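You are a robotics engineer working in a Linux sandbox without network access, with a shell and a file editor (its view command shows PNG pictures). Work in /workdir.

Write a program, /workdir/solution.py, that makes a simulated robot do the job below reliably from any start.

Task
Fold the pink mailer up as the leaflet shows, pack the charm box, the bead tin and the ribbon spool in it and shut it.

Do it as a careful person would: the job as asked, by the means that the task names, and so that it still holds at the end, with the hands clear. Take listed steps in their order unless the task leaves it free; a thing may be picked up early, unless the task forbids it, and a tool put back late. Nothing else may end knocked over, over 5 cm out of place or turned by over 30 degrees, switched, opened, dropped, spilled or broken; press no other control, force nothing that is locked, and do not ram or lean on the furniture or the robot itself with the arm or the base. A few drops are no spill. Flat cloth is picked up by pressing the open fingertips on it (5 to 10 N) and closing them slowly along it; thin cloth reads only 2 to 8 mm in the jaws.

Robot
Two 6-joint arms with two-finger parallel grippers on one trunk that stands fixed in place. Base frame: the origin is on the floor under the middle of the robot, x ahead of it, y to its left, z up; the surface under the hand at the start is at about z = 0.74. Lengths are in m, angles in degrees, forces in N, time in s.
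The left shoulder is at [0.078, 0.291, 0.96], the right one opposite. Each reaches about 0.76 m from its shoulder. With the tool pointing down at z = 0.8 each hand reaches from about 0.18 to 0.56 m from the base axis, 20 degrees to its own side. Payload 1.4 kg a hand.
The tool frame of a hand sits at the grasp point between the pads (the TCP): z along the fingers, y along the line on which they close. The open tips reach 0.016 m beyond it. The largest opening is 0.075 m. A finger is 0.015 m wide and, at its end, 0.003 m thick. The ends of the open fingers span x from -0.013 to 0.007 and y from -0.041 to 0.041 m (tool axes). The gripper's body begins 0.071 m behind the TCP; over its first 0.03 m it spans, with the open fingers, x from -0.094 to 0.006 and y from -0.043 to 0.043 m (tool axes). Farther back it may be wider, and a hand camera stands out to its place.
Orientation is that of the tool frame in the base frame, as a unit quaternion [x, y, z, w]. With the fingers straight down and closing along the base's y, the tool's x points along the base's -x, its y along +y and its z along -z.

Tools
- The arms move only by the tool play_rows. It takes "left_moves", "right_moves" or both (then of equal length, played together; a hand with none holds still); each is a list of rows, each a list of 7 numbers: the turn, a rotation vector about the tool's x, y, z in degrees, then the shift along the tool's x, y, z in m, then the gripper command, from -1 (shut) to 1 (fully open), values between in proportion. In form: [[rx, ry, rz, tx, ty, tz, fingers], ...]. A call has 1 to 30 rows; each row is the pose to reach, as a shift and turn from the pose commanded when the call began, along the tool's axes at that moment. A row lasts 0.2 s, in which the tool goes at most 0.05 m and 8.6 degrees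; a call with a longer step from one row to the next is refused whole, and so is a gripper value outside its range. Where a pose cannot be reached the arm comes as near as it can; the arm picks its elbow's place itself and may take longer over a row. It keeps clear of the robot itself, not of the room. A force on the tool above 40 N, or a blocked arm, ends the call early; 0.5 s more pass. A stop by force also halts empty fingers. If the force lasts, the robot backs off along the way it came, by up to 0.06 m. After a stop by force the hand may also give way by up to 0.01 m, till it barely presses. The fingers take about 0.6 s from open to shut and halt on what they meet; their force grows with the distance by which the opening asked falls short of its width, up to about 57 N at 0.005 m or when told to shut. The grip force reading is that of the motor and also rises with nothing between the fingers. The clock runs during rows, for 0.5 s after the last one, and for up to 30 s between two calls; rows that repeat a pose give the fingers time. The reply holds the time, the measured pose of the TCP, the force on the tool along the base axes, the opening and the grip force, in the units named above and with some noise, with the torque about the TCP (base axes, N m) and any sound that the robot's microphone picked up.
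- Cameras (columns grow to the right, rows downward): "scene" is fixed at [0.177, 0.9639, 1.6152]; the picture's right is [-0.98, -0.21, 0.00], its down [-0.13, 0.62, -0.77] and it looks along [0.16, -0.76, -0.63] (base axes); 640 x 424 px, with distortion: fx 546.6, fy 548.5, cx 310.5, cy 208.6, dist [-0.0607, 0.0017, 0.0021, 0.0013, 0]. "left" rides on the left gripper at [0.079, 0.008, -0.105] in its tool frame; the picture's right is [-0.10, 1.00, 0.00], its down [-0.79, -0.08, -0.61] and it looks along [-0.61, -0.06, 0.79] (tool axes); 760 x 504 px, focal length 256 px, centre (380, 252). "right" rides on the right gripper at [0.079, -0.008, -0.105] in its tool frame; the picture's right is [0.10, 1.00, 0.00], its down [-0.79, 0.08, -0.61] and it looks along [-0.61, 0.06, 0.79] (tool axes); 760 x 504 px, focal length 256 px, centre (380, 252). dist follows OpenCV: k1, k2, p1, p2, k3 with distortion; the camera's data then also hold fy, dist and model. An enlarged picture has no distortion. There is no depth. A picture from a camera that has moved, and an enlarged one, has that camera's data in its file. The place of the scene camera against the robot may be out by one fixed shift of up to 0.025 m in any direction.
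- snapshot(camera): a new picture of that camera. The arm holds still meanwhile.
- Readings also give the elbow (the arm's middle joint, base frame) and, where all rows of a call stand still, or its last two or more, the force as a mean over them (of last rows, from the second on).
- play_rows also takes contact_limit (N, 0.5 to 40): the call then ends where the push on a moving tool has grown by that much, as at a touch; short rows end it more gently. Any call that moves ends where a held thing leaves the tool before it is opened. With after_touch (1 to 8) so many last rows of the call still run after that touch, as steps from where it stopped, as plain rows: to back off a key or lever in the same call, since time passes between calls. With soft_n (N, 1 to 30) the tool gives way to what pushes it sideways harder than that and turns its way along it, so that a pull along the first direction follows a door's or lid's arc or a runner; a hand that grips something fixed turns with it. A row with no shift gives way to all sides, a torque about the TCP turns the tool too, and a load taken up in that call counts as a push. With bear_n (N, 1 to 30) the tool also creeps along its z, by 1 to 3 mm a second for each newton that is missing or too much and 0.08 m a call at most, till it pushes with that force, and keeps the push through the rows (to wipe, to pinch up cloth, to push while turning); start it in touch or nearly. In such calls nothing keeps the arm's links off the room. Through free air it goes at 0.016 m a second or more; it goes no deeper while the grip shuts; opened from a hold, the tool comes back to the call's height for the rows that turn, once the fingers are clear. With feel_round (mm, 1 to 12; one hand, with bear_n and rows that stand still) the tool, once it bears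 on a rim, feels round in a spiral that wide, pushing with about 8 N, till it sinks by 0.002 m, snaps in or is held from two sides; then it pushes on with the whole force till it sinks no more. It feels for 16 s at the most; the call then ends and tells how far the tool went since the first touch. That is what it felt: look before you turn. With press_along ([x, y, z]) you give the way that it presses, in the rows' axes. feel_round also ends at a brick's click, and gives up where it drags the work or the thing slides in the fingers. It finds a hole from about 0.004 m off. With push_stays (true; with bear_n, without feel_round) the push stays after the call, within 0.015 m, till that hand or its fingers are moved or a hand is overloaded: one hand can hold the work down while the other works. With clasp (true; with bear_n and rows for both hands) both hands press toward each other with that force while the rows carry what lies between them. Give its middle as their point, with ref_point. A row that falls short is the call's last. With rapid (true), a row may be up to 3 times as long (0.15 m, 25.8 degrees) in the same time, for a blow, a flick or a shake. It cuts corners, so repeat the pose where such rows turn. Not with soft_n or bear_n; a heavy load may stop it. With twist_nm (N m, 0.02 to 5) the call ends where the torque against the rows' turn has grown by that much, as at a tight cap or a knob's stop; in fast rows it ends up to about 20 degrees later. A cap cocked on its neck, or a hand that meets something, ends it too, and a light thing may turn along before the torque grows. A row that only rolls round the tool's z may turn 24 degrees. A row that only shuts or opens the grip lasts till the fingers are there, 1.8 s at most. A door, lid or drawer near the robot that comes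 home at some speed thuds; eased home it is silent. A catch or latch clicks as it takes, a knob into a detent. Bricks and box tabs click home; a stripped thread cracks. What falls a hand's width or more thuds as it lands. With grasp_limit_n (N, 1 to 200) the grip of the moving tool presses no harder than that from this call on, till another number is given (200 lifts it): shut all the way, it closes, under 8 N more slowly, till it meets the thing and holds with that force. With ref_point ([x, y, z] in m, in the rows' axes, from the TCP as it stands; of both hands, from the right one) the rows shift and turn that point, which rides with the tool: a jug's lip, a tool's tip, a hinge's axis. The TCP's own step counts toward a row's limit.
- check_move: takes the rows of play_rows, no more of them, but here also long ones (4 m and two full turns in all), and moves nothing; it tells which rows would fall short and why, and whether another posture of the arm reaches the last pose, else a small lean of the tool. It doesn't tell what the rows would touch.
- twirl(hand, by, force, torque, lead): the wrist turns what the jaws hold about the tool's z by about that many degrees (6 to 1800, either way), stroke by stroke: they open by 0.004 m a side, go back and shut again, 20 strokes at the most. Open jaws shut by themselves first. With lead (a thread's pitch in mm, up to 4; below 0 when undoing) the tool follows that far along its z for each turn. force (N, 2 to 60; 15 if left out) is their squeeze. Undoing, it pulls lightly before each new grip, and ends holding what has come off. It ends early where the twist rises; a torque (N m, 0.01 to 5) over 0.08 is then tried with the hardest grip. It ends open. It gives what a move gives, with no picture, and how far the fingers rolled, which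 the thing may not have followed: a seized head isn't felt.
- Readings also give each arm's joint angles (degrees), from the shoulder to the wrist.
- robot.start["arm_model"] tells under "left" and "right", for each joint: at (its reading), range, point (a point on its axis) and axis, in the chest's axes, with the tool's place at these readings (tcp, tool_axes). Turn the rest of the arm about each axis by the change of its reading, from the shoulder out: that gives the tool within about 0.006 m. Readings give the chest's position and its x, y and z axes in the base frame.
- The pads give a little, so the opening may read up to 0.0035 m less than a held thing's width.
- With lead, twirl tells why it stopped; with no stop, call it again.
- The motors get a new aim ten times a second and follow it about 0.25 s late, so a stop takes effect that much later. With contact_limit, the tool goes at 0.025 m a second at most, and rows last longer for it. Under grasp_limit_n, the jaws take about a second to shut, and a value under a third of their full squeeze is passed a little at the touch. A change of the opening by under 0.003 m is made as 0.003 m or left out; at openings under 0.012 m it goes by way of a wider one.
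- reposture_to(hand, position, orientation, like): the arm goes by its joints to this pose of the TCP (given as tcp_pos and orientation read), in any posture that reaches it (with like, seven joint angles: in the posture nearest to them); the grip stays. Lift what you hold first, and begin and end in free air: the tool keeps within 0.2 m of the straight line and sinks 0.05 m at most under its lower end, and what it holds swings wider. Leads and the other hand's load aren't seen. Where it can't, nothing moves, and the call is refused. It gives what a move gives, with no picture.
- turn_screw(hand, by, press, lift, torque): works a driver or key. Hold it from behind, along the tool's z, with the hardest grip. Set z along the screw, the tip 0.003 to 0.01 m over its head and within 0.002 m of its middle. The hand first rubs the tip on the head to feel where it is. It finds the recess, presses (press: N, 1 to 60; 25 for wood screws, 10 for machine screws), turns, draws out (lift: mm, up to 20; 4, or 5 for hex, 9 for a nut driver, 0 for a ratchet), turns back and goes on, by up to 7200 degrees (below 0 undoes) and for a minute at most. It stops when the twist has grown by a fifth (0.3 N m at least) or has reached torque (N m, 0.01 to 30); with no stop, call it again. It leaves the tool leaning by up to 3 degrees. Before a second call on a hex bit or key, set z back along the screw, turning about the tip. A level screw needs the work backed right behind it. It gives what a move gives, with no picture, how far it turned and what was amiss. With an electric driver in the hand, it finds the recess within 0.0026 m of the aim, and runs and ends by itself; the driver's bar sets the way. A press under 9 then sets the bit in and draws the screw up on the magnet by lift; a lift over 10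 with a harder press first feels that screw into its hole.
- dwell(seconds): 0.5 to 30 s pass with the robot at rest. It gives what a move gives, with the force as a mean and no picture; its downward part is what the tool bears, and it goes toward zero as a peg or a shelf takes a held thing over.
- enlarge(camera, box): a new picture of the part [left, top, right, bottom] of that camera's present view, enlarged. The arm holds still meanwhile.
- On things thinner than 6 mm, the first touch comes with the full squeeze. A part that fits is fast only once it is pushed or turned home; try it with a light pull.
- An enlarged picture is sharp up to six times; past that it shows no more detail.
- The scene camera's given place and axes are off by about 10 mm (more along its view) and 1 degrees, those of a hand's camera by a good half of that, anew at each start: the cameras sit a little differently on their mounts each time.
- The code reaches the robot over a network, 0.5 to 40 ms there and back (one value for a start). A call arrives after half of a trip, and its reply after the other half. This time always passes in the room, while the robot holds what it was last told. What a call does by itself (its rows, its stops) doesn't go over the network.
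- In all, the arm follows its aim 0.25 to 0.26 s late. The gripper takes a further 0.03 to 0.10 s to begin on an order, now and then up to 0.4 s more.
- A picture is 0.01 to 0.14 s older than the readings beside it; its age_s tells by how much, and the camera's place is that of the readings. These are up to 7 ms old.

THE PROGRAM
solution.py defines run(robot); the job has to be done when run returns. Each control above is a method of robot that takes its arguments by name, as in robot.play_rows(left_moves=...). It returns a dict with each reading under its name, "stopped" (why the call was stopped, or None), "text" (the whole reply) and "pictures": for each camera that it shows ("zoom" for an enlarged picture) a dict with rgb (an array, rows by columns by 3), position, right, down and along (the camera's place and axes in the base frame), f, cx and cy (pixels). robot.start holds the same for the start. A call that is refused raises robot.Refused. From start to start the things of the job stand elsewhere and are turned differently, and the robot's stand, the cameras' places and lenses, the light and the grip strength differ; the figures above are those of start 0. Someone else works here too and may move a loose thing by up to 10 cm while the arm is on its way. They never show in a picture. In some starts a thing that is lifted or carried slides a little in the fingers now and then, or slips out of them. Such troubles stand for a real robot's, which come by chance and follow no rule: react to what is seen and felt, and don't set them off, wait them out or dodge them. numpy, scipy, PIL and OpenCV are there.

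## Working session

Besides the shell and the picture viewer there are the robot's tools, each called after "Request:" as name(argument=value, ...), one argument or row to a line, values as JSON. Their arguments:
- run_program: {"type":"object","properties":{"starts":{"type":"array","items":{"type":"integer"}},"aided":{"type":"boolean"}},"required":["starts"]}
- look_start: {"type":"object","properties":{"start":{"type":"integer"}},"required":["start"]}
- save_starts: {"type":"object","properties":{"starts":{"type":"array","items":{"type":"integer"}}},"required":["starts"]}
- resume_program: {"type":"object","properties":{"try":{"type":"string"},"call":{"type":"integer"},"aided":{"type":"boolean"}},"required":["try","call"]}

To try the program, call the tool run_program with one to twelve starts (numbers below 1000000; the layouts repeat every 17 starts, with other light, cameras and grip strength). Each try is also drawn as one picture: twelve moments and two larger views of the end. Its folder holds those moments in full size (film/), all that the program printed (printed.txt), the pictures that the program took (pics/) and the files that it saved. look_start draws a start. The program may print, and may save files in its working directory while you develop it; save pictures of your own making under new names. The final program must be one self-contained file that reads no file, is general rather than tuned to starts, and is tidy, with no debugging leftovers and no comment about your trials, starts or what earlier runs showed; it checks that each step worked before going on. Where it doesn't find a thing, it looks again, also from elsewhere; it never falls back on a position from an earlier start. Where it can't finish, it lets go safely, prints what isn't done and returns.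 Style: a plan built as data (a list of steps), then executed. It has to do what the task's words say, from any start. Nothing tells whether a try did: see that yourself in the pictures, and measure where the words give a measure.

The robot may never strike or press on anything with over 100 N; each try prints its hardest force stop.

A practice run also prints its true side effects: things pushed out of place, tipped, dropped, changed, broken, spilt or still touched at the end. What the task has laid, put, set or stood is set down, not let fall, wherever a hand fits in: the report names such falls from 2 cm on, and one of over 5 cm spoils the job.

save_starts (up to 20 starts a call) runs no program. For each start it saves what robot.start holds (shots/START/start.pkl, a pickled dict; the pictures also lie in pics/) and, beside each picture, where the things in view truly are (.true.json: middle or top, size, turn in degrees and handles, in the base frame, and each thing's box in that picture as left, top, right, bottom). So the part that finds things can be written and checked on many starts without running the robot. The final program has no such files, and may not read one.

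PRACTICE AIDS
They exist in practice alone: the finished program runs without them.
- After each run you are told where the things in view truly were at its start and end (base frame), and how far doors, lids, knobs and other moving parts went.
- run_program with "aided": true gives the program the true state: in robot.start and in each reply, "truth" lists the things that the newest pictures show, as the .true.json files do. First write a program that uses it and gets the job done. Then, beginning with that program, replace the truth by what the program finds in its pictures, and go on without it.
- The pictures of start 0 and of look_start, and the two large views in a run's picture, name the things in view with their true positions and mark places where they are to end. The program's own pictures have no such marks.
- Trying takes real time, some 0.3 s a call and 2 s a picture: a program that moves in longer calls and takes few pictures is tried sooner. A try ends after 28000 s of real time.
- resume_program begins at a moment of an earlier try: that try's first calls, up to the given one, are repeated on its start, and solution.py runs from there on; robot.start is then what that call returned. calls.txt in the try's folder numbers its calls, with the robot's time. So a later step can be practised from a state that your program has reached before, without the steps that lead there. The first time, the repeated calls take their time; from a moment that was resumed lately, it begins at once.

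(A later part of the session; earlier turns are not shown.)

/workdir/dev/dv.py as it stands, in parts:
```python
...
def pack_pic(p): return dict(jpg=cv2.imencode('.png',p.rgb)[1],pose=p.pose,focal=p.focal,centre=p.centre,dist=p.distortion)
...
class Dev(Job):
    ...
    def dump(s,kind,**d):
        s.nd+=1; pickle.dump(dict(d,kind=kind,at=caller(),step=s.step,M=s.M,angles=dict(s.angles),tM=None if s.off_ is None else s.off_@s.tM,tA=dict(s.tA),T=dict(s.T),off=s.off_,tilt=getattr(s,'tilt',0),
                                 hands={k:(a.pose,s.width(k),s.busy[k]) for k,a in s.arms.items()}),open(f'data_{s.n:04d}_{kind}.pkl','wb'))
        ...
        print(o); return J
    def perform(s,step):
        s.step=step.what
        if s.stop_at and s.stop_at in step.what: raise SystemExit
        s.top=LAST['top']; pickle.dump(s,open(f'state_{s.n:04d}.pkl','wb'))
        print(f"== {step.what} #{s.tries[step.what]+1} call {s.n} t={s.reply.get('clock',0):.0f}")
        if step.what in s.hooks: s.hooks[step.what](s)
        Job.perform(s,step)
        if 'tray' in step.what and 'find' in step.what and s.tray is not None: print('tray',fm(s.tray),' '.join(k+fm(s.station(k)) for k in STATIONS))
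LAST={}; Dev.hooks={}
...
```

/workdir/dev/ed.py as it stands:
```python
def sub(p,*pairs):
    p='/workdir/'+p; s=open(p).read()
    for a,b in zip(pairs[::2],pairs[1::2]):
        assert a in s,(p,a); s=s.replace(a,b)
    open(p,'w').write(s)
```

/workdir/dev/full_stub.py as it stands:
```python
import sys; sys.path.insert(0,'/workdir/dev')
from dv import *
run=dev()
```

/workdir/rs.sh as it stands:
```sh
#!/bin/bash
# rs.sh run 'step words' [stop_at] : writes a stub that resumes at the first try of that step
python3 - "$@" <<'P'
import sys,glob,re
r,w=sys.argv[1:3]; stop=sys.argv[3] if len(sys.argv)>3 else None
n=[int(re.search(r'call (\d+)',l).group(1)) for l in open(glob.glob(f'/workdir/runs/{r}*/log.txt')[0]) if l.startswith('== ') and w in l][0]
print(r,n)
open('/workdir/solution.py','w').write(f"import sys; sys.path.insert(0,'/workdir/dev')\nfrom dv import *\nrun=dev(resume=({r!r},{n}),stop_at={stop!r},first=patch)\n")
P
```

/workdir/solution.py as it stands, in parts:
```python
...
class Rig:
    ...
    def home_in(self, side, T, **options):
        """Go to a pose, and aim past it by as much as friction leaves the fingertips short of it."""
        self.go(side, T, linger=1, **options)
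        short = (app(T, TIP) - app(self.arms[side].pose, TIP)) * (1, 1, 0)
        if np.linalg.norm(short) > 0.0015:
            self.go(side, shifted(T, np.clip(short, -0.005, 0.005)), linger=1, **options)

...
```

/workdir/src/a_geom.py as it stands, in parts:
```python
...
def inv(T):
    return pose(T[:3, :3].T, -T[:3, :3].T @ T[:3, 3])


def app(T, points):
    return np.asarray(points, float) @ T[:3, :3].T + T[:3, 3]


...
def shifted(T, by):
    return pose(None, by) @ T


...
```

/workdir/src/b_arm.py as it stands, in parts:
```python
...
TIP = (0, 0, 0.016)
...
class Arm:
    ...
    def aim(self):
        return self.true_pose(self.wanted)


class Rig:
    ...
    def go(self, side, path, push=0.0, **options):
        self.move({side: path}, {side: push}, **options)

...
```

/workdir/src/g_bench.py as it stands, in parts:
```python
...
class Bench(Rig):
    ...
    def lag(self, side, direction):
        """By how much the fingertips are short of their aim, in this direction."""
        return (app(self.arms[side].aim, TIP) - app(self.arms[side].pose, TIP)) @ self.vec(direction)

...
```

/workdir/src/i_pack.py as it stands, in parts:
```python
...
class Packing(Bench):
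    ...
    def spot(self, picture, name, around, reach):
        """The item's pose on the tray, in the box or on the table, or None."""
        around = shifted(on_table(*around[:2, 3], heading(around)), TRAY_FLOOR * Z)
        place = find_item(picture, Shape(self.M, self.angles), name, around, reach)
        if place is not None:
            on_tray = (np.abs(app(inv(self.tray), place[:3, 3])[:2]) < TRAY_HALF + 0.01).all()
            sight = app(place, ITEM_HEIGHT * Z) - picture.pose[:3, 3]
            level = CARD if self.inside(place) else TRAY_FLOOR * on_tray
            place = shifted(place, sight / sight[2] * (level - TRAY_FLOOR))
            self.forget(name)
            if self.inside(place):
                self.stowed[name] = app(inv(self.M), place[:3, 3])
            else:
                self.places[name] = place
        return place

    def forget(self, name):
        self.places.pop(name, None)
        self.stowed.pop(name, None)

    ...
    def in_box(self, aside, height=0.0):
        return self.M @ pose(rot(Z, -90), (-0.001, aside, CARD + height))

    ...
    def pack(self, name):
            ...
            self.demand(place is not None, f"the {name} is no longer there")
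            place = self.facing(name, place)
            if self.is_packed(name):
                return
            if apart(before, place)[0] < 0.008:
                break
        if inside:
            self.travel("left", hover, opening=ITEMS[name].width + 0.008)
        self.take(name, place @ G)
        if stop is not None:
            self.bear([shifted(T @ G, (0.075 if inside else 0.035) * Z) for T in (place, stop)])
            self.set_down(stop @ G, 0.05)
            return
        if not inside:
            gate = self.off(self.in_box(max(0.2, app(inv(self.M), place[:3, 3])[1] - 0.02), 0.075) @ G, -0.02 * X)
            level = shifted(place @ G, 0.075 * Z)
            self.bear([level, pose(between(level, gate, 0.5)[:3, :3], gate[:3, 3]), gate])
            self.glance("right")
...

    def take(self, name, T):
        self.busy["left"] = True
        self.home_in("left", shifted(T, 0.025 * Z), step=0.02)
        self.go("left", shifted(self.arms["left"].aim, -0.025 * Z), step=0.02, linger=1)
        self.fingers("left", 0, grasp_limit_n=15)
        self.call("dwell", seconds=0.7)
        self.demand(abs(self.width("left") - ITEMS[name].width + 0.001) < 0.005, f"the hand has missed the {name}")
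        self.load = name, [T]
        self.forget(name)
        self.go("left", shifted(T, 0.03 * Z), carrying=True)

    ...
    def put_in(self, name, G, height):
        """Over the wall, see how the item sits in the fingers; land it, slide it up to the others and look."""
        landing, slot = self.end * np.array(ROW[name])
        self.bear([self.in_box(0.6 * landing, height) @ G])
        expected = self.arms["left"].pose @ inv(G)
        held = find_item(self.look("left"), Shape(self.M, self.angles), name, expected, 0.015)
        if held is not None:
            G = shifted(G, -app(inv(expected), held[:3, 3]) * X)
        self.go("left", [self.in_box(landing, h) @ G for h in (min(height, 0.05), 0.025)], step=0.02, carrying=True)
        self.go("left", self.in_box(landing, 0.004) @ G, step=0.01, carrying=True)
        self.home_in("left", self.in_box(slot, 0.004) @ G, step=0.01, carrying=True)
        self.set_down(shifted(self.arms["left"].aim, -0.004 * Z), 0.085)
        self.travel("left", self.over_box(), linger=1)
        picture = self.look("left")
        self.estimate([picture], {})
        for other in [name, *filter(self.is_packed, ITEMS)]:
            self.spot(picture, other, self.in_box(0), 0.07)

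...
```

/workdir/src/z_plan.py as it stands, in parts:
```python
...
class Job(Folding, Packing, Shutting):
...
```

```bash
cd /workdir; export OMP_NUM_THREADS=1; python3 - <<'P'
import sys; sys.path.insert(0,'dev')
from ed import sub
sub('src/i_pack.py','''        self.take(name, place @ G)
''','''        G = self.take(name, place, G)
''','''    def take(self, name, T):
        self.busy["left"] = True
''','''    def take(self, name, place, G):
        """Returns the grip as it has come out, since the hand comes to rest a little off its aim."""
        T, self.busy["left"] = place @ G, True
''','''        self.forget(name)
        self.go("left", shifted(T, 0.03 * Z), carrying=True)
''','''        self.forget(name)
        off = app(inv(place) @ self.arms["left"].pose, TIP) - app(G, TIP)
        self.go("left", shifted(T, 0.03 * Z), carrying=True)
        return shifted(G, off * (1, 0, 1))
''','''        self.go("left", self.in_box(landing, 0.004) @ G, step=0.01, carrying=True)
''','''        self.go("left", self.in_box(landing, 0.004) @ G, step=0.01, carrying=True)
        if self.lag("left", -Z) > 0.004 and name != "charm box":   # it has come down on its neighbour's rim
            self.go("left", [self.in_box(landing - 0.009 * self.end, h) @ G for h in (0.012, 0.004)], step=0.01,
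                    carrying=True)
''')
sub('dev/dv.py','''    def perform(s,step):
''','''    def put_in(s,name,G,height):
        f=globals()['find_item']
        def g(p,shape,n,around,reach):
            r=f(p,shape,n,around,reach)
            if reach==0.015:
                o=f'   held {n} G {np.round(app(G,TIP)*1000,1)} q{LAST["match_item"][1]:.2f} '+('NONE' if r is None else str(np.round(app(inv(around),r[:3,3])*1000,1)))
                t=s.fresh.get(n)
                if t: o+=f' true {np.round(app(inv(around),app(s.off_,np.array(t["centre"])-.0085*Z))*1000,1)} tilt {t["tilt"]}'
                print(o); s.dump('held',pictures=[pack_pic(p)],name=n,around=around)
            return r
        globals()['find_item']=g
        try: Job.put_in(s,name,G,height)
        finally: globals()['find_item']=f
    def perform(s,step):
''')
P
./rs.sh 102_start115 'pack the charm' 'bring the box between'
```

```text
102_start115 613
```

Request:
resume_program(
  try="102_start115",
  call=613,
  aided=true,
)

```text
start 115: the program ran to its end; ended at 702 s after 140 calls; force stops 0; side effects: none; picture: runs/103_start115/film.png
truly, at the start (base frame, m): pink mailer middle [0.325, -0.123, 0.741], turned -105.0 degrees; charm box middle [0.247, 0.194, 0.752], turned -85.0 degrees; pink mailer inside top [0.329, -0.125, 0.743], turned -105.0 degrees; bead tin middle [0.337, 0.195, 0.752], turned -99.0 degrees; ribbon spool middle [0.427, 0.196, 0.752], turned -74.0 degrees; order tray middle [0.337, 0.195, 0.744], turned -89.0 degrees; pink mailer front wall middle [0.238, -0.1, 0.741], turned to 0.0 degrees (shut 90.0, open 0.0); pink mailer left outer wall middle [0.358, -0.003, 0.741], turned to -0.0 degrees (shut 90.0, open 0.0); pink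 mailer back wall middle [0.413, -0.147, 0.741], turned to -0.0 degrees (shut 90.0, open 0.0); pink mailer left inner wall middle [0.377, 0.064, 0.741], turned to 0.0 degrees (shut 90.0, open 0.0); pink mailer left front ear middle [0.27, 0.012, 0.741], turned to -0.0 degrees (shut 90.0, open 0.0); pink mailer left back ear middle [0.442, -0.035, 0.741], turned to 0.0 degrees (shut 90.0, open 0.0); pink mailer left wall top middle [0.367, 0.031, 0.741], turned to 0.0 degrees (shut 90.0, open 0.0); pink mailer right outer wall middle [0.292, -0.244, 0.741], turned to -0.0 degrees (shut 90.0, open 0.0); pink mailer right front ear middle [0.209, -0.212, 0.741], turned to -0.0 degrees (shut 90.0, open 0.0); pink mailer right back ear middle [0.381, -0.259, 0.741], turned to 0.0 degrees (shut 90.0, open 0.0)
truly, at the end (base frame, m): pink mailer middle [0.335, -0.04, 0.741], turned -103.0 degrees; charm box middle [0.346, 0.008, 0.751], turned 167.0 degrees; pink mailer inside top [0.339, -0.041, 0.743], turned -103.0 degrees; bead tin middle [0.334, -0.036, 0.752], turned 160.0 degrees; ribbon spool middle [0.325, -0.084, 0.751], turned -172.0 degrees; pink mailer right lid wing middle [0.391, -0.161, 0.859], turned to 0.1 degrees (shut 90.0, open 0.0); pink mailer tuck flap middle [0.443, -0.064, 0.938], turned to 0.0 degrees (shut 90.0, open 0.0); pink mailer right wall top middle [0.316, -0.128, 0.805], turned to 80.9 degrees (shut 90.0, open 0.0); pink mailer lid middle [0.413, -0.058, 0.858], turned to -20.0 degrees (shut 90.0, open 0.0); pink mailer left wall top middle [0.355, 0.048, 0.805], turned to 80.9 degrees (shut 90.0, open 0.0); pink mailer left lid wing middle [0.437, 0.045, 0.859], turned to -0.4 degrees (shut 90.0, open 0.0); pink mailer right outer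 wall middle [0.315, -0.132, 0.773], turned to 89.6 degrees (shut 90.0, open 0.0); pink mailer right inner wall middle [0.316, -0.125, 0.775], turned to 98.3 degrees (shut 90.0, open 0.0); pink mailer left front ear middle [0.322, 0.055, 0.772], turned to 89.5 degrees (shut 90.0, open 0.0); pink mailer right front ear middle [0.283, -0.121, 0.772], turned to 89.9 degrees (shut 90.0, open 0.0); pink mailer left inner wall middle [0.354, 0.044, 0.775], turned to 98.4 degrees (shut 90.0, open 0.0)
truly, parts that move: pink mailer front wall turns from 90 (shut) to 0 (open) degrees: 0 at the start, -0.3 to 146.6 on the way, 89.4 at the end; pink mailer left outer wall turns from 90 (shut) to 0 (open) degrees: -0 at the start, -0 to 90.7 on the way, 89.6 at the end; pink mailer back wall turns from 90 (shut) to 0 (open) degrees: -0 at the start, -0 to 146.1 on the way, 89.3 at the end; pink mailer left inner wall turns from 90 (shut) to 0 (open) degrees: 0 at the start, 0 to 109.7 on the way, 98.4 at the end; pink mailer left front ear turns from 90 (shut) to 0 (open) degrees: -0 at the start, -24 to 171.4 on the way, 89.5 at the end; pink mailer left back ear turns from 90 (shut) to 0 (open) degrees: 0 at the start, -23 to 168.2 on the way, 89.5 at the end; pink mailer left wall top turns from 90 (shut) to 0 (open) degrees: 0 at the start, -0.1 to 99 on the way, 80.9 at the end; pink mailer right outer wall turns from 90 (shut) to 0 (open) degrees: -0 at the start, -0 to 90.7 on the way, 89.6 at the end
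  seen (0.328,-0.040,-12.0) LID=-22 q0.95 0s ERR -1.7,-1.0,0.2
```

```bash
cd /workdir; cat solution.py | head -5; grep -E "^==|held|put_in|set_down:1|true tilt|Trouble|CRASH" runs/103_start115/log.txt | sed 's/ t0 / /; s/  */ /g' | cut -c1-140
```

```text
import sys; sys.path.insert(0,'/workdir/dev')
from dv import *
run=dev(resume=('102_start115',613),stop_at='bring the box between',first=patch)
== pack the charm box #1 call 613 t=589
 charm box q0.95 (0.239,0.194,5.4) true tilt 0 inbox [-136 210 4] err [-1 -0 0]
 bead tin q0.99 (0.329,0.196,-3.6) true tilt 0 inbox [-48 230 4] err [-2 -0 0]
 ribbon spool q0.96 (0.418,0.198,-3.6) true tilt 0 inbox [39 250 4] err [-2 0 0]
 charm box q0.82 (0.240,0.194,5.4) true tilt 0 inbox [-136 211 4] err [-0 -1 0]
 held charm box G [-2.5 0 5.1] q0.75 [0.5 0.5 0] true [1 2.3 -1] tilt 1
638 put_in:170 l[-4 52 32] e[3 1 1] f[-0 0.4 0.5] w54.4 |2,0,0 
640 put_in:171 l[-3 52 11] e[2 1 1] f[0 0.3 0.5] w54.4 |2,0,0 
642 put_in:175 l[-3 52 11] e[2 1 1] f[0.1 0.3 0.3] w54.4 |2,0,0 
644 put_in:175 l[0 52 10] e[2 1 2] f[0 -0 0.8] w54.4 |2,0,0 
646 set_down:185 l[0 53 9] e[1 1 -1] f[0.2 -0 -0.3] w54.4 |2,0,0 
648 set_down:186 l[0 53 10] e[0 0 -1] f[0.2 -0 -0.4] w54.4 |2,0,0 
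650 set_down:187 l[0 53 9] e[0 0 0] f[0.1 -0.1 -0.2] w62.5 |2,0,0 
652 set_down:189 l[1 38 91] e[0 -2 2] f[0 -0.2 0.6] w62.5 |2,0,0 
654 put_in:177 l[-6 -7 121] e[-2 0 1] f[-0.1 -0 0.6] w62.5 |2,0,-0 
 charm box q0.86 (0.338,0.009,-101.7) [-1 51] true tilt 0 inbox [-1 49 3] err [-1 -0 0]
== pack the bead tin #1 call 659 t=626
 bead tin q0.99 (0.328,0.196,-3.6) true tilt 0 inbox [-48 230 4] err [-2 0 0]
 ribbon spool q0.96 (0.418,0.198,-3.6) true tilt 0 inbox [39 250 4] err [-3 1 0]
 bead tin q0.99 (0.330,0.196,-2.0) true tilt 0 inbox [-48 230 4] err [0 -0 0]
 held bead tin G [0.7 0 4.6] q0.45 NONE true [1 1.1 -0.1] tilt 1
686 put_in:170 l[-1 -2 31] e[0 -5 2] f[-0.6 -0 1.9] w46.2 |2,1,-0 
688 put_in:171 l[-2 -2 9] e[0 -4 2] f[-0.6 0.2 2.4] w46.2 |2,1,-0 
690 put_in:175 l[-3 1 8] e[2 1 3] f[-0.5 0.4 2.1] w46.2 |2,1,-0 
692 put_in:175 l[-1 3 8] e[1 -1 3] f[-0.7 0.4 2.5] w46.2 |2,1,-0 
694 set_down:185 l[-2 4 8] e[2 -2 0] f[-0.2 -0.1 0.2] w46.2 |2,1,-0 
696 set_down:186 l[-1 5 8] e[-1 -1 0] f[-0.2 -0.1 -0] w46.2 |2,1,-0 
698 set_down:187 l[-1 5 8] e[-1 -1 0] f[-0.2 -0.1 0.3] w54.1 |2,1,-0 
700 set_down:189 l[-1 20 90] e[2 1 3] f[0 0.1 0.8] w54.1 |2,1,0 
702 put_in:177 l[-9 -3 120] e[1 -4 1] f[-0.1 -0.3 2.2] w54.1 |2,1,-0 
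 bead tin q0.95 (0.326,-0.036,-101.8) [-3 4] true tilt 0 inbox [-2 4 4] err [-3 -1 -1]
 charm box q0.87 (0.337,0.008,-101.8) [-1 48] true tilt 0 inbox [-0 49 3] err [-3 -1 0]
== pack the ribbon spool #1 call 707 t=664
 ribbon spool q0.97 (0.418,0.198,-3.6) true tilt 0 inbox [39 250 4] err [-2 1 0]
 ribbon spool q0.98 (0.421,0.198,-1.9) true tilt 0 inbox [40 250 4] err [1 1 0]
 held ribbon spool G [-4.3 0 3.2] q0.83 [1.5 0 0] true [-0.3 2.2 1] tilt 0
732 put_in:170 l[0 -46 30] e[-1 -4 1] f[-0.1 -0.3 -0.2] w48.9 |2,0,-0 
734 put_in:171 l[0 -45 9] e[-1 -4 1] f[-0.1 -0.3 -0.1] w48.9 |2,0,-0 
736 put_in:175 l[-2 -44 6] e[1 0 4] f[-0.2 0.3 1.3] w48.9 |2,0,-0 
738 put_in:175 l[-1 -42 7] e[1 -1 4] f[-0.3 0.2 1.1] w48.9 |2,0,-0 
740 set_down:185 l[1 -43 6] e[0 0 0] f[-0.3 0.1 -0.1] w48.9 |2,0,-0 
742 set_down:186 l[1 -43 6] e[0 0 0] f[-0.1 -0.1 -0.2] w48.9 |2,0,-0 
744 set_down:187 l[0 -42 5] e[0 -1 1] f[-0.3 0.1 0.5] w55.9 |2,0,-0 
746 set_down:189 l[-4 -5 88] e[4 0 3] f[0.1 0.4 1.3] w55.9 |2,0,-0 
748 put_in:177 l[-9 -4 120] e[1 -3 1] f[-0.1 -0.1 1.9] w55.9 |2,0,-0 
 ribbon spool q0.95 (0.318,-0.085,-101.9) [-1 -46] true tilt 0 inbox [-1 -45 3] err [-2 -2 0]
 charm box q0.89 (0.337,0.007,-101.9) [-1 48] true tilt 0 inbox [-0 49 3] err [-3 -2 0]
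 bead tin q0.95 (0.326,-0.036,-101.9) [-3 4] true tilt 0 inbox [-2 4 4] err [-3 -1 -1]
```

```bash
cd /workdir; export OMP_NUM_THREADS=1; python3 - <<'P'
import sys; sys.path.insert(0,'dev')
from ed import sub
sub('src/i_pack.py','''        self.go("left", [self.in_box(landing, h) @ G for h in (min(height, 0.05), 0.025)], step=0.02, carrying=True)
        self.go("left", self.in_box(landing, 0.004) @ G, step=0.01, carrying=True)
        if self.lag("left", -Z) > 0.004 and name != "charm box":   # it has come down on its neighbour's rim
            self.go("left", [self.in_box(landing - 0.009 * self.end, h) @ G for h in (0.012, 0.004)], step=0.01,
                    carrying=True)
        self.home_in("left", self.in_box(slot, 0.004) @ G, step=0.01, carrying=True)
''','''        gently = {"step": 0.01, "carrying": True}
        self.go("left", self.in_box(landing, min(height, 0.05)) @ G, step=0.02, carrying=True)
        self.home_in("left", self.in_box(landing, 0.025) @ G, **gently)
        self.go("left", shifted(self.arms["left"].aim, -0.021 * Z), **gently)
        if landing != slot and self.lag("left", -Z) > 0.004:   # it has come down on its neighbour's rim
            self.go("left", [self.in_box(landing - 0.009 * self.end, h) @ G for h in (0.012, 0.004)], **gently)
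        self.home_in("left", self.in_box(slot, 0.004) @ G, **gently)
''')
P
python3 dev/wrap.py -v -l | tail -3; cp dev/full_stub.py solution.py; cat src/j_shut.py
```

```text
# ---------------------------------------------------------------- shutting the box

WING_GRIPS = {"left": grip(0.038, -0.019, 65, -1), "right": grip(0.038, 0.019, -69, 1)}
TILTED = 18    # the angle of the lid at which both hands reach its wings
PROPPED = 45   # the angle at which the lid's wing lands on the finger under it
SPAN, FOLDED = 0.066, 0.041   # the jaws' opening as they bend the flap, and as they hold it bent against the lid
# Lowering the lid with its flap between the jaws: its angle and their opening.
LOWERING = [(49, FOLDED), (54, FOLDED), (60, FOLDED), (66, FOLDED),
            (71, 0.044), (76, 0.05), (81, 0.056), (86, 0.062), (91, 0.062)]


class Shutting(Bench):
    pressed_home = False

    def wings_are_in(self):
        return self.angle("lid") > 45 or (self.angle("lid") > 15 and min(map(self.angle, WINGS)) > 70)

    def bring_lid(self):
        """The left hand tilts the lid forward by a wing, and both take the box to where it is shut.
        The right one holds its front wall, so that it slides smoothly and the items stay in their places."""
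        def at(lid):
            return self.place("left lid wing", {"lid": lid}) @ WING_GRIPS["left"]

        self.hold_front("right", grip(0.044, 0.026, -50, -1), 90)
        self.carry("wings")
        self.see()
        self.pinch("left", "left lid wing", WING_GRIPS["left"], 0.04, 0.03)
        self.work("left", [at(0), at(10), at(TILTED)], -Z, step=0.02)
        self.angles["lid"] = TILTED
        self.carry("shut")
        self.go("left", at(TILTED), -3 * Z)
        self.let_go("right", 0.05, 0.03)
        self.go("right", self.off(self.arms["right"].aim, (-0.02, -0.06, 0.01)))
        self.see()

    def fold_wings(self):
        """Take a wing in each hand, fold both and tilt the lid until they are caught between the side walls."""
        def at(lid, wing):
            changes = {"lid": lid, **dict.fromkeys(WINGS, wing)}
            return {side: self.place(side + " lid wing", changes) @ WING_GRIPS[side] for side in SIDES}

        def both(stages, force):
            paths = {side: [stage[side] for stage in stages] for side in SIDES}
            self.move(paths, dict.fromkeys(SIDES, -force * Z), step=0.02, linger=1)

        if self.angle("lid") < TILTED - 5 or not self.is_at("shut"):
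            self.bring_lid()
        for side in SIDES:
            if not self.busy[side]:
                self.pinch(side, side + " lid wing", WING_GRIPS[side], 0.04, 0.03)
        bent = max(map(self.angle, WINGS))
        both([at(lid, max(wing, bent)) for lid, wing in ((TILTED, 0), (12, 30), (8, 60), (8, 93))], 1.5)
        both([at(15, 93), at(25, 92), at(35, 91), at(45, 90), at(54, 90)], 2.5)
        self.call("dwell", seconds=8)
        self.move({side: arm.aim for side, arm in self.arms.items()})
        self.move({side: arm.aim for side, arm in self.arms.items()}, opening=0.02, linger=2)
        way_out = [(10, 0, 0, 0), (25, 0.01, 0.07, 0.015), (40, 0.02, 0.11, 0.06)]
        self.move({side: [self.off(back(arm.aim, 0.03) @ pose(rot(Y, pitch)), (x, SIGN[side] * y, z))
                          for pitch, x, y, z in way_out] for side, arm in self.arms.items()})
        self.busy = dict.fromkeys(SIDES, False)

    def prop_lid(self, angle):
        """Lay the left hand's fingers on the side wall, where they hold the box and stop the lid at this angle."""
        def at(behind, *point):
            z = (sin(38) * cos(22), -cos(38) * cos(22), -sin(22))
            x = -0.02 - 0.0014 * (angle - PROPPED) - behind
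            return self.hand((x, *point), z, (-cos(38), -sin(38), 0), (-0.007, 0, TIP[2]))

        self.approach("left", at(0.03, 0.15, 0.1), 0)
        self.go("left", [at(0.02, 0.13, 0.085), at(0.008, 0.1, 0.078), at(0.006, 0.068, 0.073)], step=0.02)
        self.go("left", at(0, 0.068, 0.068), -3 * Z, step=0.01)
        self.press("left", at(0, 0.068, 0.066), 18)

    def over_lid(self, point, pitch, at=TIP):
        """The right hand's pose with its jaws along the box's x, near the left wall, by which the box is held."""
        return self.hand(np.add(point, 0.03 * Y), (cos(pitch), 0.2, -sin(pitch)), -Y, at)

    def on_flap(self, lid, flap, place, pitch, opening=SPAN):
        """The pose with the nearer fingertip on the flap's outer face, and the direction that bends the flap."""
        P = self.panel("tuck flap", {"lid": lid, "tuck flap": flap})
        return self.over_lid(app(P, (place, 0, -CARD / 2)), pitch, (0, opening / 2, TIP[2])), P[:3, 2]

    def on_both(self, lid, opening):
        """The pose with one fingertip on the lid and the other on the bent flap, no lower than the front wall."""
        far = app(self.panel("lid", {"lid": lid}), (0.071, 0, -CARD / 2))
        tilt = min(lid - 28, np.degrees(np.arcsin(np.clip((far[2] - 0.068) / opening, 0, 1))))
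        return self.over_lid(far, 90 - tilt, (0, -opening / 2, TIP[2])), -Z

    def bend_flap(self, propped):
        """Push the lid on to its prop by the foot of the flap, then bend the flap down and close the jaws over both."""
        lid, bent = self.angle("lid"), self.angle("tuck flap")
        first = self.on_flap(lid - 12, bent, 0.028, 63)[0]
        self.approach("right", [self.off(first, (-0.03, -0.15, 0.04)), self.off(first, 0.035 * Z)], SPAN)
        self.work("right", [self.on_flap(lid - 10, bent, 0.026, 68)[0], self.on_flap(lid - 3, bent, 0.024, 73)[0]],
                  step=0.02)
        stages = [self.on_flap(angle, bent + 5, 0.024, 77) for angle in np.linspace(lid + 2, propped - 1, 3)]
        self.insist("right", stages, 1, 4.5)
        T, inward = self.on_flap(propped, bent + 6, 0.039, 78)
        self.work("right", T, inward, step=0.015)
        stages = [self.on_flap(propped, flap, 0.04, 80) for flap in (20, 35, 50, 65, 80, 92, 102) if flap > bent + 12]
        self.insist("right", stages, 3, 8)
        self.demand(abs(self.lag("right", stages[-1][1])) < 0.012, "the finger has slipped off the tuck flap")
        for flap, opening, force in ((108, 0.058, 4), (114, 0.05, 3)):
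            T = self.on_flap(propped - 1, flap, 0.04, 80, opening)[0]
            self.work("right", T, (force, 0, -3), opening, step=0.015)
        self.work("right", self.on_both(propped - 1, FOLDED)[0], -3 * Z, FOLDED, step=0.015, linger=2)

    def tuck(self):
        """Bend the tuck flap down over the propped lid, keep it bent between the jaws, and lower it into the box."""
        propped = max(PROPPED, self.angle("lid") + 11)
        self.prop_lid(propped)
        self.see()
        self.bend_flap(propped)
        prop = self.arms["left"].pose
        self.leave("left", [prop, self.off(prop, (-0.012, 0.03, 0.012)), self.off(prop, (-0.03, 0.09, 0.04))],
                   step=0.015)
        for lid, opening in LOWERING:
            if lid > propped:
                self.arms["right"].opening = opening
                self.insist("right", [self.on_both(lid, opening)], 2, 9 if lid < 85 else 12)
        T = self.on_both(*LOWERING[-1])[0]
        self.work("right", T, -11 * Z, linger=3)
        self.leave("right", [T, shifted(T, 0.055 * Z)])

    def flap_is_in(self):
        return self.angle("lid") > 72 and self.angle("lid") + self.angle("tuck flap") > 155

    def press_lid(self):
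        """Press on the lid near its flap. It is home if the fingertips get down to the level of the walls' tops."""
        def at(lid):
            return self.hand(app(self.panel("lid", {"lid": lid}), (0.088, 0, -CARD / 2)), (0.2, 0, -1), -X)

        now, force = min(self.angle("lid"), 86), 8 + 4 * self.attempt
        self.approach("right", shifted(at(now), 0.035 * Z), 0)
        self.insist("right", [(at(lid), -Z) for lid in (now, 80, 86, 91) if lid >= now], 2, force)
        self.work("right", at(91), -force * Z, step=0.015, linger=3)
        self.pressed_home = self.lag("right", -Z) < 0.001
        self.leave("right", [at(90), shifted(at(90), 0.06 * Z)])
```

Request:
run_program(
  starts=[132,136,140,123,131,133,134,135,137,138,139,141],
  aided=true,
)

```text
start 132: the program ran to its end; ended at 853 s after 921 calls; force stops 0; side effects: none; picture: runs/104_start132/film.png
truly, at the start (base frame, m): pink mailer middle [0.325, -0.124, 0.741], turned -105.0 degrees; charm box middle [0.247, 0.194, 0.752], turned -85.0 degrees; pink mailer inside top [0.329, -0.125, 0.743], turned -105.0 degrees; bead tin middle [0.337, 0.195, 0.752], turned -99.0 degrees; ribbon spool middle [0.427, 0.196, 0.752], turned -74.0 degrees; order tray middle [0.337, 0.195, 0.744], turned -89.0 degrees; pink mailer front wall middle [0.238, -0.1, 0.741], turned to 0.0 degrees (shut 90.0, open 0.0); pink mailer left inner wall middle [0.377, 0.064, 0.741], turned to 0.0 degrees (shut 90.0, open 0.0); pink mailer left front ear middle [0.27, 0.012, 0.741], turned to -0.0 degrees (shut 90.0, open 0.0); pink mailer left wall top middle [0.367, 0.031, 0.741], turned to 0.0 degrees (shut 90.0, open 0.0); pink mailer right front ear middle [0.209, -0.212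, 0.741], turned to -0.0 degrees (shut 90.0, open 0.0); pink mailer left outer wall middle [0.358, -0.003, 0.741], turned to -0.0 degrees (shut 90.0, open 0.0); pink mailer right outer wall middle [0.292, -0.244, 0.741], turned to -0.0 degrees (shut 90.0, open 0.0); pink mailer back wall middle [0.413, -0.148, 0.741], turned to -0.0 degrees (shut 90.0, open 0.0); pink mailer right wall top middle [0.283, -0.278, 0.741], turned to 0.0 degrees (shut 90.0, open 0.0); pink mailer left back ear middle [0.442, -0.035, 0.741], turned to 0.0 degrees (shut 90.0, open 0.0)
truly, at the end (base frame, m): pink mailer middle [0.476, -0.092, 0.741], turned -104.0 degrees; bead tin middle [0.48, -0.094, 0.752], turned 161.0 degrees; ribbon spool middle [0.461, -0.139, 0.751], turned -175.0 degrees; pink mailer right wall top middle [0.455, -0.18, 0.805], turned to 81.9 degrees (shut 90.0, open 0.0); pink mailer left wall top middle [0.498, -0.005, 0.804], turned to 93.9 degrees (shut 90.0, open 0.0); pink mailer right lid wing middle [0.457, -0.172, 0.779], turned to 89.0 degrees (shut 90.0, open 0.0); pink mailer right outer wall middle [0.454, -0.183, 0.773], turned to 89.6 degrees (shut 90.0, open 0.0); pink mailer right inner wall middle [0.455, -0.176, 0.774], turned to 97.3 degrees (shut 90.0, open 0.0); pink mailer left lid wing middle [0.496, -0.012, 0.779], turned to 89.0 degrees (shut 90.0, open 0.0); pink mailer left front ear middle [0.465, 0.003, 0.772], turned to 89.5 degrees (shut 90.0, open 0.0); pink mailer right front ear middle [0.422, -0.172, 0.772], turned to 89.5 degrees (shut 90.0, open 0.0); pink mailer left outer wall middle [0.498, -0.001, 0.773], turned to 89.6 degrees (shut 90.0, open 0.0); pink mailer left inner wall middle [0.497, -0.008, 0.773], turned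 to 85.5 degrees (shut 90.0, open 0.0); pink mailer lid middle [0.476, -0.092, 0.802], turned to 91.1 degrees (shut 90.0, open 0.0); pink mailer front wall middle [0.418, -0.078, 0.773], turned to 89.2 degrees (shut 90.0, open 0.0); pink mailer tuck flap middle [0.421, -0.079, 0.772], turned to 88.5 degrees (shut 90.0, open 0.0)
truly, parts that move: pink mailer front wall turns from 90 (shut) to 0 (open) degrees: 0 at the start, -0.5 to 146.2 on the way, 89.2 at the end; pink mailer left inner wall turns from 90 (shut) to 0 (open) degrees: 0 at the start, 0 to 109.8 on the way, 85.5 at the end; pink mailer left front ear turns from 90 (shut) to 0 (open) degrees: -0 at the start, -22.8 to 171.3 on the way, 89.5 at the end; pink mailer left wall top turns from 90 (shut) to 0 (open) degrees: 0 at the start, 0 to 99.1 on the way, 93.9 at the end; pink mailer right front ear turns from 90 (shut) to 0 (open) degrees: -0 at the start, -22.8 to 172 on the way, 89.5 at the end; pink mailer left outer wall turns from 90 (shut) to 0 (open) degrees: -0 at the start, -0 to 90.7 on the way, 89.6 at the end; pink mailer right outer wall turns from 90 (shut) to 0 (open) degrees: -0 at the start, -0 to 90.7 on the way, 89.6 at the end; pink mailer back wall turns from 90 (shut) to 0 (open) degrees: -0 at the start, -0 to 145.3 on the way, 91.2 at the end
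The mailer is folded, packed and shut.

start 136: the program ran to its end; ended at 876 s after 958 calls; force stops 0; side effects: none; picture: runs/104_start136/film.png
truly, at the start (base frame, m): pink mailer middle [0.296, -0.157, 0.741], turned -98.0 degrees; charm box middle [0.282, 0.217, 0.752], turned -81.0 degrees; pink mailer inside top [0.3, -0.157, 0.743], turned -98.0 degrees; bead tin middle [0.372, 0.225, 0.752], turned -95.0 degrees; ribbon spool middle [0.461, 0.233, 0.752], turned -70.0 degrees; order tray middle [0.372, 0.225, 0.744], turned -85.0 degrees; pink mailer left outer wall middle [0.313, -0.033, 0.741], turned to -0.0 degrees (shut 90.0, open 0.0); pink mailer back wall middle [0.386, -0.169, 0.741], turned to -0.0 degrees (shut 90.0, open 0.0); pink mailer left back ear middle [0.4, -0.053, 0.741], turned to 0.0 degrees (shut 90.0, open 0.0); pink mailer left wall top middle [0.317, 0.002, 0.741], turned to 0.0 degrees (shut 90.0, open 0.0); pink mailer front wall middle [0.207, -0.145, 0.741], turned to 0.0 degrees (shut 90.0, open 0.0); pink mailer left front ear middle [0.223, -0.03, 0.741], turned to -0.0 degrees (shut 90.0, open 0.0); pink mailer left inner wall middle [0.322, 0.036, 0.741], turned to 0.0 degrees (shut 90.0, open 0.0); pink mailer lid middle [0.474, -0.18, 0.741], turned to -0.0 degrees (shut 90.0, open 0.0); pink mailer left lid wing middle [0.488, -0.076, 0.741], turned to 0.0 degrees (shut 90.0, open 0.0); pink mailer right outer wall middle [0.28, -0.28, 0.741], turned to -0.0 degrees (shut 90.0, open 0.0)
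truly, at the end (base frame, m): pink mailer middle [0.48, -0.087, 0.742], turned -102.0 degrees; pink mailer right wall top middle [0.461, -0.175, 0.805], turned to 81.4 degrees (shut 90.0, open 0.0); pink mailer left wall top middle [0.499, 0.001, 0.804], turned to 94.9 degrees (shut 90.0, open 0.0); pink mailer right lid wing middle [0.463, -0.168, 0.779], turned to 89.0 degrees (shut 90.0, open 0.0); pink mailer right outer wall middle [0.46, -0.178, 0.773], turned to 89.6 degrees (shut 90.0, open 0.0); pink mailer right inner wall middle [0.462, -0.172, 0.775], turned to 97.9 degrees (shut 90.0, open 0.0); pink mailer left front ear middle [0.467, 0.008, 0.772], turned to 89.5 degrees (shut 90.0, open 0.0); pink mailer left lid wing middle [0.498, -0.006, 0.779], turned to 88.1 degrees (shut 90.0, open 0.0); pink mailer left outer wall middle [0.5, 0.004, 0.773], turned to 89.6 degrees (shut 90.0, open 0.0); pink mailer left inner wall middle [0.498, -0.002, 0.773], turned to 85.4 degrees (shut 90.0, open 0.0); pink mailer right front ear middle [0.429, -0.168, 0.772], turned to 89.5 degrees (shut 90.0, open 0.0); pink mailer lid middle [0.48, -0.087, 0.802], turned to 91.1 degrees (shut 90.0, open 0.0); pink mailer front wall middle [0.422, -0.075, 0.773], turned to 89.2 degrees (shut 90.0, open 0.0); pink mailer tuck flap middle [0.425, -0.075, 0.772], turned to 88.5 degrees (shut 90.0, open 0.0); pink mailer back wall middle [0.537, -0.099, 0.773], turned to 91.2 degrees (shut 90.0, open 0.0); order tray middle [0.372, 0.225, 0.744], turned -85.0 degrees
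truly, parts that move: pink mailer left outer wall turns from 90 (shut) to 0 (open) degrees: -0 at the start, -0 to 90.7 on the way, 89.6 at the end; pink mailer back wall turns from 90 (shut) to 0 (open) degrees: -0 at the start, -0 to 145.5 on the way, 91.2 at the end; pink mailer left back ear turns from 90 (shut) to 0 (open) degrees: 0 at the start, -21.2 to 171.1 on the way, 89.5 at the end; pink mailer left wall top turns from 90 (shut) to 0 (open) degrees: 0 at the start, 0 to 99 on the way, 94.9 at the end; pink mailer front wall turns from 90 (shut) to 0 (open) degrees: 0 at the start, -0.4 to 146.4 on the way, 89.2 at the end; pink mailer left front ear turns from 90 (shut) to 0 (open) degrees: -0 at the start, -23.4 to 170.9 on the way, 89.5 at the end; pink mailer left inner wall turns from 90 (shut) to 0 (open) degrees: 0 at the start, 0 to 99.7 on the way, 85.4 at the end; pink mailer lid turns from 90 (shut) to 0 (open) degrees: -0 at the start, -44.8 to 91.1 on the way, 91.1 at the end
The mailer is folded, packed and shut.

start 140: the program ran to its end; ended at 904 s after 974 calls; force stops 0; side effects: none; picture: runs/104_start140/film.png
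truly, at the start (base frame, m): pink mailer middle [0.441, -0.286, 0.741], turned -119.0 degrees; charm box middle [0.458, 0.046, 0.752], turned -83.0 degrees; pink mailer inside top [0.444, -0.288, 0.743], turned -119.0 degrees; bead tin middle [0.548, 0.051, 0.752], turned -97.0 degrees; ribbon spool middle [0.638, 0.056, 0.752], turned -72.0 degrees; pink mailer front wall middle [0.362, -0.242, 0.741], turned to 0.0 degrees (shut 90.0, open 0.0); pink mailer left front ear middle [0.419, -0.141, 0.741], turned to -0.0 degrees (shut 90.0, open 0.0); pink mailer right front ear middle [0.307, -0.345, 0.741], turned to -0.0 degrees (shut 90.0, open 0.0); pink mailer left outer wall middle [0.501, -0.176, 0.741], turned to -0.0 degrees (shut 90.0, open 0.0); pink mailer right outer wall middle [0.381, -0.395, 0.741], turned to -0.0 degrees (shut 90.0, open 0.0); pink mailer left wall top middle [0.518, -0.146, 0.741], turned to 0.0 degrees (shut 90.0, open 0.0); pink mailer right wall top middle [0.364, -0.426, 0.741], turned to 0.0 degrees (shut 90.0, open 0.0); pink mailer back wall middle [0.52, -0.329, 0.741], turned to -0.0 degrees (shut 90.0, open 0.0); pink mailer left inner wall middle [0.534, -0.116, 0.741], turned to 0.0 degrees (shut 90.0, open 0.0); pink mailer right inner wall middle [0.348, -0.456, 0.741], turned to 0.0 degrees (shut 90.0, open 0.0); pink mailer left back ear middle [0.575, -0.227, 0.741], turned to 0.0 degrees (shut 90.0, open 0.0)
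truly, at the end (base frame, m): pink mailer middle [0.469, -0.126, 0.741], turned -102.0 degrees; pink mailer right wall top middle [0.45, -0.214, 0.805], turned to 81.8 degrees (shut 90.0, open 0.0); pink mailer left wall top middle [0.487, -0.037, 0.804], turned to 93.9 degrees (shut 90.0, open 0.0); pink mailer right lid wing middle [0.452, -0.207, 0.779], turned to 89.0 degrees (shut 90.0, open 0.0); pink mailer right outer wall middle [0.45, -0.217, 0.773], turned to 89.6 degrees (shut 90.0, open 0.0); pink mailer right inner wall middle [0.451, -0.21, 0.774], turned to 97.5 degrees (shut 90.0, open 0.0); pink mailer right front ear middle [0.418, -0.207, 0.772], turned to 89.5 degrees (shut 90.0, open 0.0); pink mailer left front ear middle [0.454, -0.031, 0.772], turned to 89.5 degrees (shut 90.0, open 0.0); pink mailer left lid wing middle [0.486, -0.045, 0.779], turned to 89.0 degrees (shut 90.0, open 0.0); pink mailer left outer wall middle [0.487, -0.034, 0.773], turned to 89.6 degrees (shut 90.0, open 0.0); pink mailer lid middle [0.469, -0.126, 0.802], turned to 91.1 degrees (shut 90.0, open 0.0); pink mailer left inner wall middle [0.486, -0.041, 0.773], turned to 85.5 degrees (shut 90.0, open 0.0); pink mailer back wall middle [0.526, -0.138, 0.773], turned to 91.2 degrees (shut 90.0, open 0.0); pink mailer front wall middle [0.41, -0.114, 0.773], turned to 89.2 degrees (shut 90.0, open 0.0); pink mailer tuck flap middle [0.413, -0.114, 0.772], turned to 88.5 degrees (shut 90.0, open 0.0); order tray middle [0.548, 0.051, 0.744], turned -87.0 degrees
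truly, parts that move: pink mailer front wall turns from 90 (shut) to 0 (open) degrees: 0 at the start, -1 to 146.1 on the way, 89.2 at the end; pink mailer left front ear turns from 90 (shut) to 0 (open) degrees: -0 at the start, -22.6 to 172 on the way, 89.5 at the end; pink mailer right front ear turns from 90 (shut) to 0 (open) degrees: -0 at the start, -22.6 to 172 on the way, 89.5 at the end; pink mailer left outer wall turns from 90 (shut) to 0 (open) degrees: -0 at the start, -0 to 90.7 on the way, 89.6 at the end; pink mailer right outer wall turns from 90 (shut) to 0 (open) degrees: -0 at the start, -0 to 90.7 on the way, 89.6 at the end; pink mailer left wall top turns from 90 (shut) to 0 (open) degrees: 0 at the start, 0 to 99 on the way, 93.9 at the end; pink mailer right wall top turns from 90 (shut) to 0 (open) degrees: 0 at the start, -0.1 to 98.7 on the way, 81.8 at the end; pink mailer back wall turns from 90 (shut) to 0 (open) degrees: -0 at the start, -0 to 143.9 on the way, 91.2 at the end
The mailer is folded, packed and shut.

start 123: the program ran to its end; ended at 944 s after 972 calls; force stops 0; side effects: none; picture: runs/104_start123/film.png
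truly, at the start (base frame, m): pink mailer middle [0.441, -0.286, 0.741], turned -119.0 degrees; charm box middle [0.458, 0.046, 0.752], turned -83.0 degrees; pink mailer inside top [0.444, -0.288, 0.743], turned -119.0 degrees; bead tin middle [0.548, 0.051, 0.752], turned -97.0 degrees; ribbon spool middle [0.638, 0.056, 0.752], turned -72.0 degrees; pink mailer front wall middle [0.362, -0.242, 0.741], turned to 0.0 degrees (shut 90.0, open 0.0); pink mailer right front ear middle [0.307, -0.345, 0.741], turned to -0.0 degrees (shut 90.0, open 0.0); pink mailer right outer wall middle [0.381, -0.395, 0.741], turned to -0.0 degrees (shut 90.0, open 0.0); pink mailer left front ear middle [0.419, -0.141, 0.741], turned to -0.0 degrees (shut 90.0, open 0.0); pink mailer right wall top middle [0.364, -0.426, 0.741], turned to 0.0 degrees (shut 90.0, open 0.0); pink mailer right inner wall middle [0.348, -0.456, 0.741], turned to 0.0 degrees (shut 90.0, open 0.0); pink mailer left outer wall middle [0.501, -0.176, 0.741], turned to -0.0 degrees (shut 90.0, open 0.0); pink mailer back wall middle [0.52, -0.329, 0.741], turned to -0.0 degrees (shut 90.0, open 0.0); pink mailer right back ear middle [0.463, -0.431, 0.741], turned to 0.0 degrees (shut 90.0, open 0.0); pink mailer left wall top middle [0.518, -0.146, 0.741], turned to 0.0 degrees (shut 90.0, open 0.0); pink mailer left inner wall middle [0.534, -0.116, 0.741], turned to 0.0 degrees (shut 90.0, open 0.0)
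truly, at the end (base frame, m): pink mailer middle [0.473, -0.134, 0.741], turned -103.0 degrees; pink mailer right wall top middle [0.453, -0.222, 0.805], turned to 81.3 degrees (shut 90.0, open 0.0); pink mailer left wall top middle [0.494, -0.046, 0.804], turned to 93.9 degrees (shut 90.0, open 0.0); pink mailer right lid wing middle [0.455, -0.214, 0.779], turned to 89.0 degrees (shut 90.0, open 0.0); pink mailer right outer wall middle [0.452, -0.225, 0.773], turned to 89.6 degrees (shut 90.0, open 0.0); pink mailer right inner wall middle [0.453, -0.218, 0.775], turned to 98.0 degrees (shut 90.0, open 0.0); pink mailer left front ear middle [0.462, -0.039, 0.772], turned to 89.5 degrees (shut 90.0, open 0.0); pink mailer left lid wing middle [0.493, -0.054, 0.779], turned to 89.0 degrees (shut 90.0, open 0.0); pink mailer right front ear middle [0.42, -0.214, 0.772], turned to 89.5 degrees (shut 90.0, open 0.0); pink mailer left outer wall middle [0.495, -0.043, 0.773], turned to 89.6 degrees (shut 90.0, open 0.0); pink mailer left inner wall middle [0.493, -0.05, 0.773], turned to 85.5 degrees (shut 90.0, open 0.0); pink mailer lid middle [0.473, -0.134, 0.802], turned to 91.1 degrees (shut 90.0, open 0.0); pink mailer front wall middle [0.415, -0.12, 0.773], turned to 89.2 degrees (shut 90.0, open 0.0); pink mailer tuck flap middle [0.418, -0.121, 0.772], turned to 88.5 degrees (shut 90.0, open 0.0); order tray middle [0.549, 0.052, 0.744], turned -87.0 degrees; pink mailer back wall middle [0.53, -0.147, 0.773], turned to 91.2 degrees (shut 90.0, open 0.0)
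truly, parts that move: pink mailer front wall turns from 90 (shut) to 0 (open) degrees: 0 at the start, -0.9 to 146.1 on the way, 89.2 at the end; pink mailer right front ear turns from 90 (shut) to 0 (open) degrees: -0 at the start, -22.6 to 172 on the way, 89.5 at the end; pink mailer right outer wall turns from 90 (shut) to 0 (open) degrees: -0 at the start, -0 to 90.7 on the way, 89.6 at the end; pink mailer left front ear turns from 90 (shut) to 0 (open) degrees: -0 at the start, -22.6 to 172 on the way, 89.5 at the end; pink mailer right wall top turns from 90 (shut) to 0 (open) degrees: 0 at the start, 0 to 98.3 on the way, 81.3 at the end; pink mailer right inner wall turns from 90 (shut) to 0 (open) degrees: 0 at the start, 0 to 109.2 on the way, 98 at the end; pink mailer left outer wall turns from 90 (shut) to 0 (open) degrees: -0 at the start, -0 to 90.7 on the way, 89.6 at the end; pink mailer back wall turns from 90 (shut) to 0 (open) degrees: -0 at the start, -0 to 143.7 on the way, 91.2 at the end
The mailer is folded, packed and shut.

start 131: the program ran to its end; ended at 870 s after 921 calls; force stops 0; side effects: none; picture: runs/104_start131/film.png
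truly, at the start (base frame, m): pink mailer middle [0.435, -0.154, 0.741], turned -120.0 degrees; charm box middle [0.369, 0.165, 0.752], turned -85.0 degrees; pink mailer inside top [0.438, -0.156, 0.743], turned -120.0 degrees; bead tin middle [0.459, 0.166, 0.752], turned -99.0 degrees; ribbon spool middle [0.549, 0.167, 0.752], turned -74.0 degrees; pink mailer front wall middle [0.356, -0.109, 0.741], turned to 0.0 degrees (shut 90.0, open 0.0); pink mailer right front ear middle [0.299, -0.211, 0.741], turned to -0.0 degrees (shut 90.0, open 0.0); pink mailer left front ear middle [0.415, -0.009, 0.741], turned to -0.0 degrees (shut 90.0, open 0.0); pink mailer right outer wall middle [0.373, -0.263, 0.741], turned to -0.0 degrees (shut 90.0, open 0.0); pink mailer left outer wall middle [0.497, -0.045, 0.741], turned to -0.0 degrees (shut 90.0, open 0.0); pink mailer right wall top middle [0.355, -0.293, 0.741], turned to 0.0 degrees (shut 90.0, open 0.0); pink mailer left wall top middle [0.514, -0.015, 0.741], turned to 0.0 degrees (shut 90.0, open 0.0); pink mailer back wall middle [0.513, -0.199, 0.741], turned to -0.0 degrees (shut 90.0, open 0.0); pink mailer right inner wall middle [0.338, -0.323, 0.741], turned to 0.0 degrees (shut 90.0, open 0.0); pink mailer right back ear middle [0.454, -0.299, 0.741], turned to 0.0 degrees (shut 90.0, open 0.0); pink mailer left inner wall middle [0.531, 0.015, 0.741], turned to 0.0 degrees (shut 90.0, open 0.0)
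truly, at the end (base frame, m): pink mailer middle [0.46, -0.096, 0.741], turned -106.0 degrees; pink mailer left wall top middle [0.485, -0.009, 0.804], turned to 94.1 degrees (shut 90.0, open 0.0); pink mailer right wall top middle [0.436, -0.183, 0.805], turned to 81.7 degrees (shut 90.0, open 0.0); pink mailer left front ear middle [0.453, 0.0, 0.772], turned to 89.6 degrees (shut 90.0, open 0.0); pink mailer left lid wing middle [0.483, -0.016, 0.779], turned to 89.0 degrees (shut 90.0, open 0.0); pink mailer left outer wall middle [0.486, -0.006, 0.773], turned to 89.6 degrees (shut 90.0, open 0.0); pink mailer left inner wall middle [0.484, -0.012, 0.773], turned to 85.3 degrees (shut 90.0, open 0.0); pink mailer lid middle [0.461, -0.096, 0.802], turned to 91.1 degrees (shut 90.0, open 0.0); pink mailer right lid wing middle [0.439, -0.175, 0.779], turned to 89.0 degrees (shut 90.0, open 0.0); pink mailer right outer wall middle [0.435, -0.186, 0.773], turned to 89.6 degrees (shut 90.0, open 0.0); pink mailer right inner wall middle [0.437, -0.179, 0.774], turned to 97.6 degrees (shut 90.0, open 0.0); pink mailer front wall middle [0.403, -0.08, 0.773], turned to 89.2 degrees (shut 90.0, open 0.0); pink mailer tuck flap middle [0.406, -0.08, 0.772], turned to 88.5 degrees (shut 90.0, open 0.0); order tray middle [0.459, 0.166, 0.744], turned -89.0 degrees; pink mailer back wall middle [0.517, -0.111, 0.773], turned to 91.2 degrees (shut 90.0, open 0.0); heart block middle [0.56, -0.585, 0.756], turned -82.0 degrees
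truly, parts that move: pink mailer front wall turns from 90 (shut) to 0 (open) degrees: 0 at the start, -0.8 to 146.9 on the way, 89.2 at the end; pink mailer right front ear turns from 90 (shut) to 0 (open) degrees: -0 at the start, -24.8 to 172 on the way, 89.5 at the end; pink mailer left front ear turns from 90 (shut) to 0 (open) degrees: -0 at the start, -24.8 to 172 on the way, 89.6 at the end; pink mailer right outer wall turns from 90 (shut) to 0 (open) degrees: -0 at the start, -0 to 90.7 on the way, 89.6 at the end; pink mailer left outer wall turns from 90 (shut) to 0 (open) degrees: -0 at the start, -0 to 90.7 on the way, 89.6 at the end; pink mailer right wall top turns from 90 (shut) to 0 (open) degrees: 0 at the start, 0 to 99 on the way, 81.7 at the end; pink mailer left wall top turns from 90 (shut) to 0 (open) degrees: 0 at the start, 0 to 99 on the way, 94.1 at the end; pink mailer back wall turns from 90 (shut) to 0 (open) degrees: -0 at the start, -0 to 146.1 on the way, 91.2 at the end
The mailer is folded, packed and shut.

start 133: the program ran to its end; ended at 853 s after 946 calls; force stops 0; side effects: none; picture: runs/104_start133/film.png
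truly, at the start (base frame, m): pink mailer middle [0.275, -0.115, 0.741], turned -127.0 degrees; charm box middle [0.271, 0.158, 0.752], turned -84.0 degrees; pink mailer inside top [0.279, -0.117, 0.743], turned -127.0 degrees; bead tin middle [0.36, 0.162, 0.752], turned -98.0 degrees; ribbon spool middle [0.45, 0.165, 0.752], turned -73.0 degrees; order tray middle [0.36, 0.162, 0.744], turned -88.0 degrees; pink mailer back wall middle [0.348, -0.169, 0.741], turned to -0.0 degrees (shut 90.0, open 0.0); pink mailer left outer wall middle [0.35, -0.015, 0.741], turned to -0.0 degrees (shut 90.0, open 0.0); pink mailer left back ear middle [0.416, -0.075, 0.741], turned to 0.0 degrees (shut 90.0, open 0.0); pink mailer front wall middle [0.203, -0.061, 0.741], turned to 0.0 degrees (shut 90.0, open 0.0); pink mailer left wall top middle [0.371, 0.013, 0.741], turned to 0.0 degrees (shut 90.0, open 0.0); pink mailer left front ear middle [0.273, 0.031, 0.741], turned to -0.0 degrees (shut 90.0, open 0.0); pink mailer left inner wall middle [0.391, 0.041, 0.741], turned to 0.0 degrees (shut 90.0, open 0.0); pink mailer lid middle [0.42, -0.222, 0.741], turned to -0.0 degrees (shut 90.0, open 0.0); pink mailer right outer wall middle [0.201, -0.216, 0.741], turned to -0.0 degrees (shut 90.0, open 0.0); pink mailer right back ear middle [0.278, -0.262, 0.741], turned to 0.0 degrees (shut 90.0, open 0.0)
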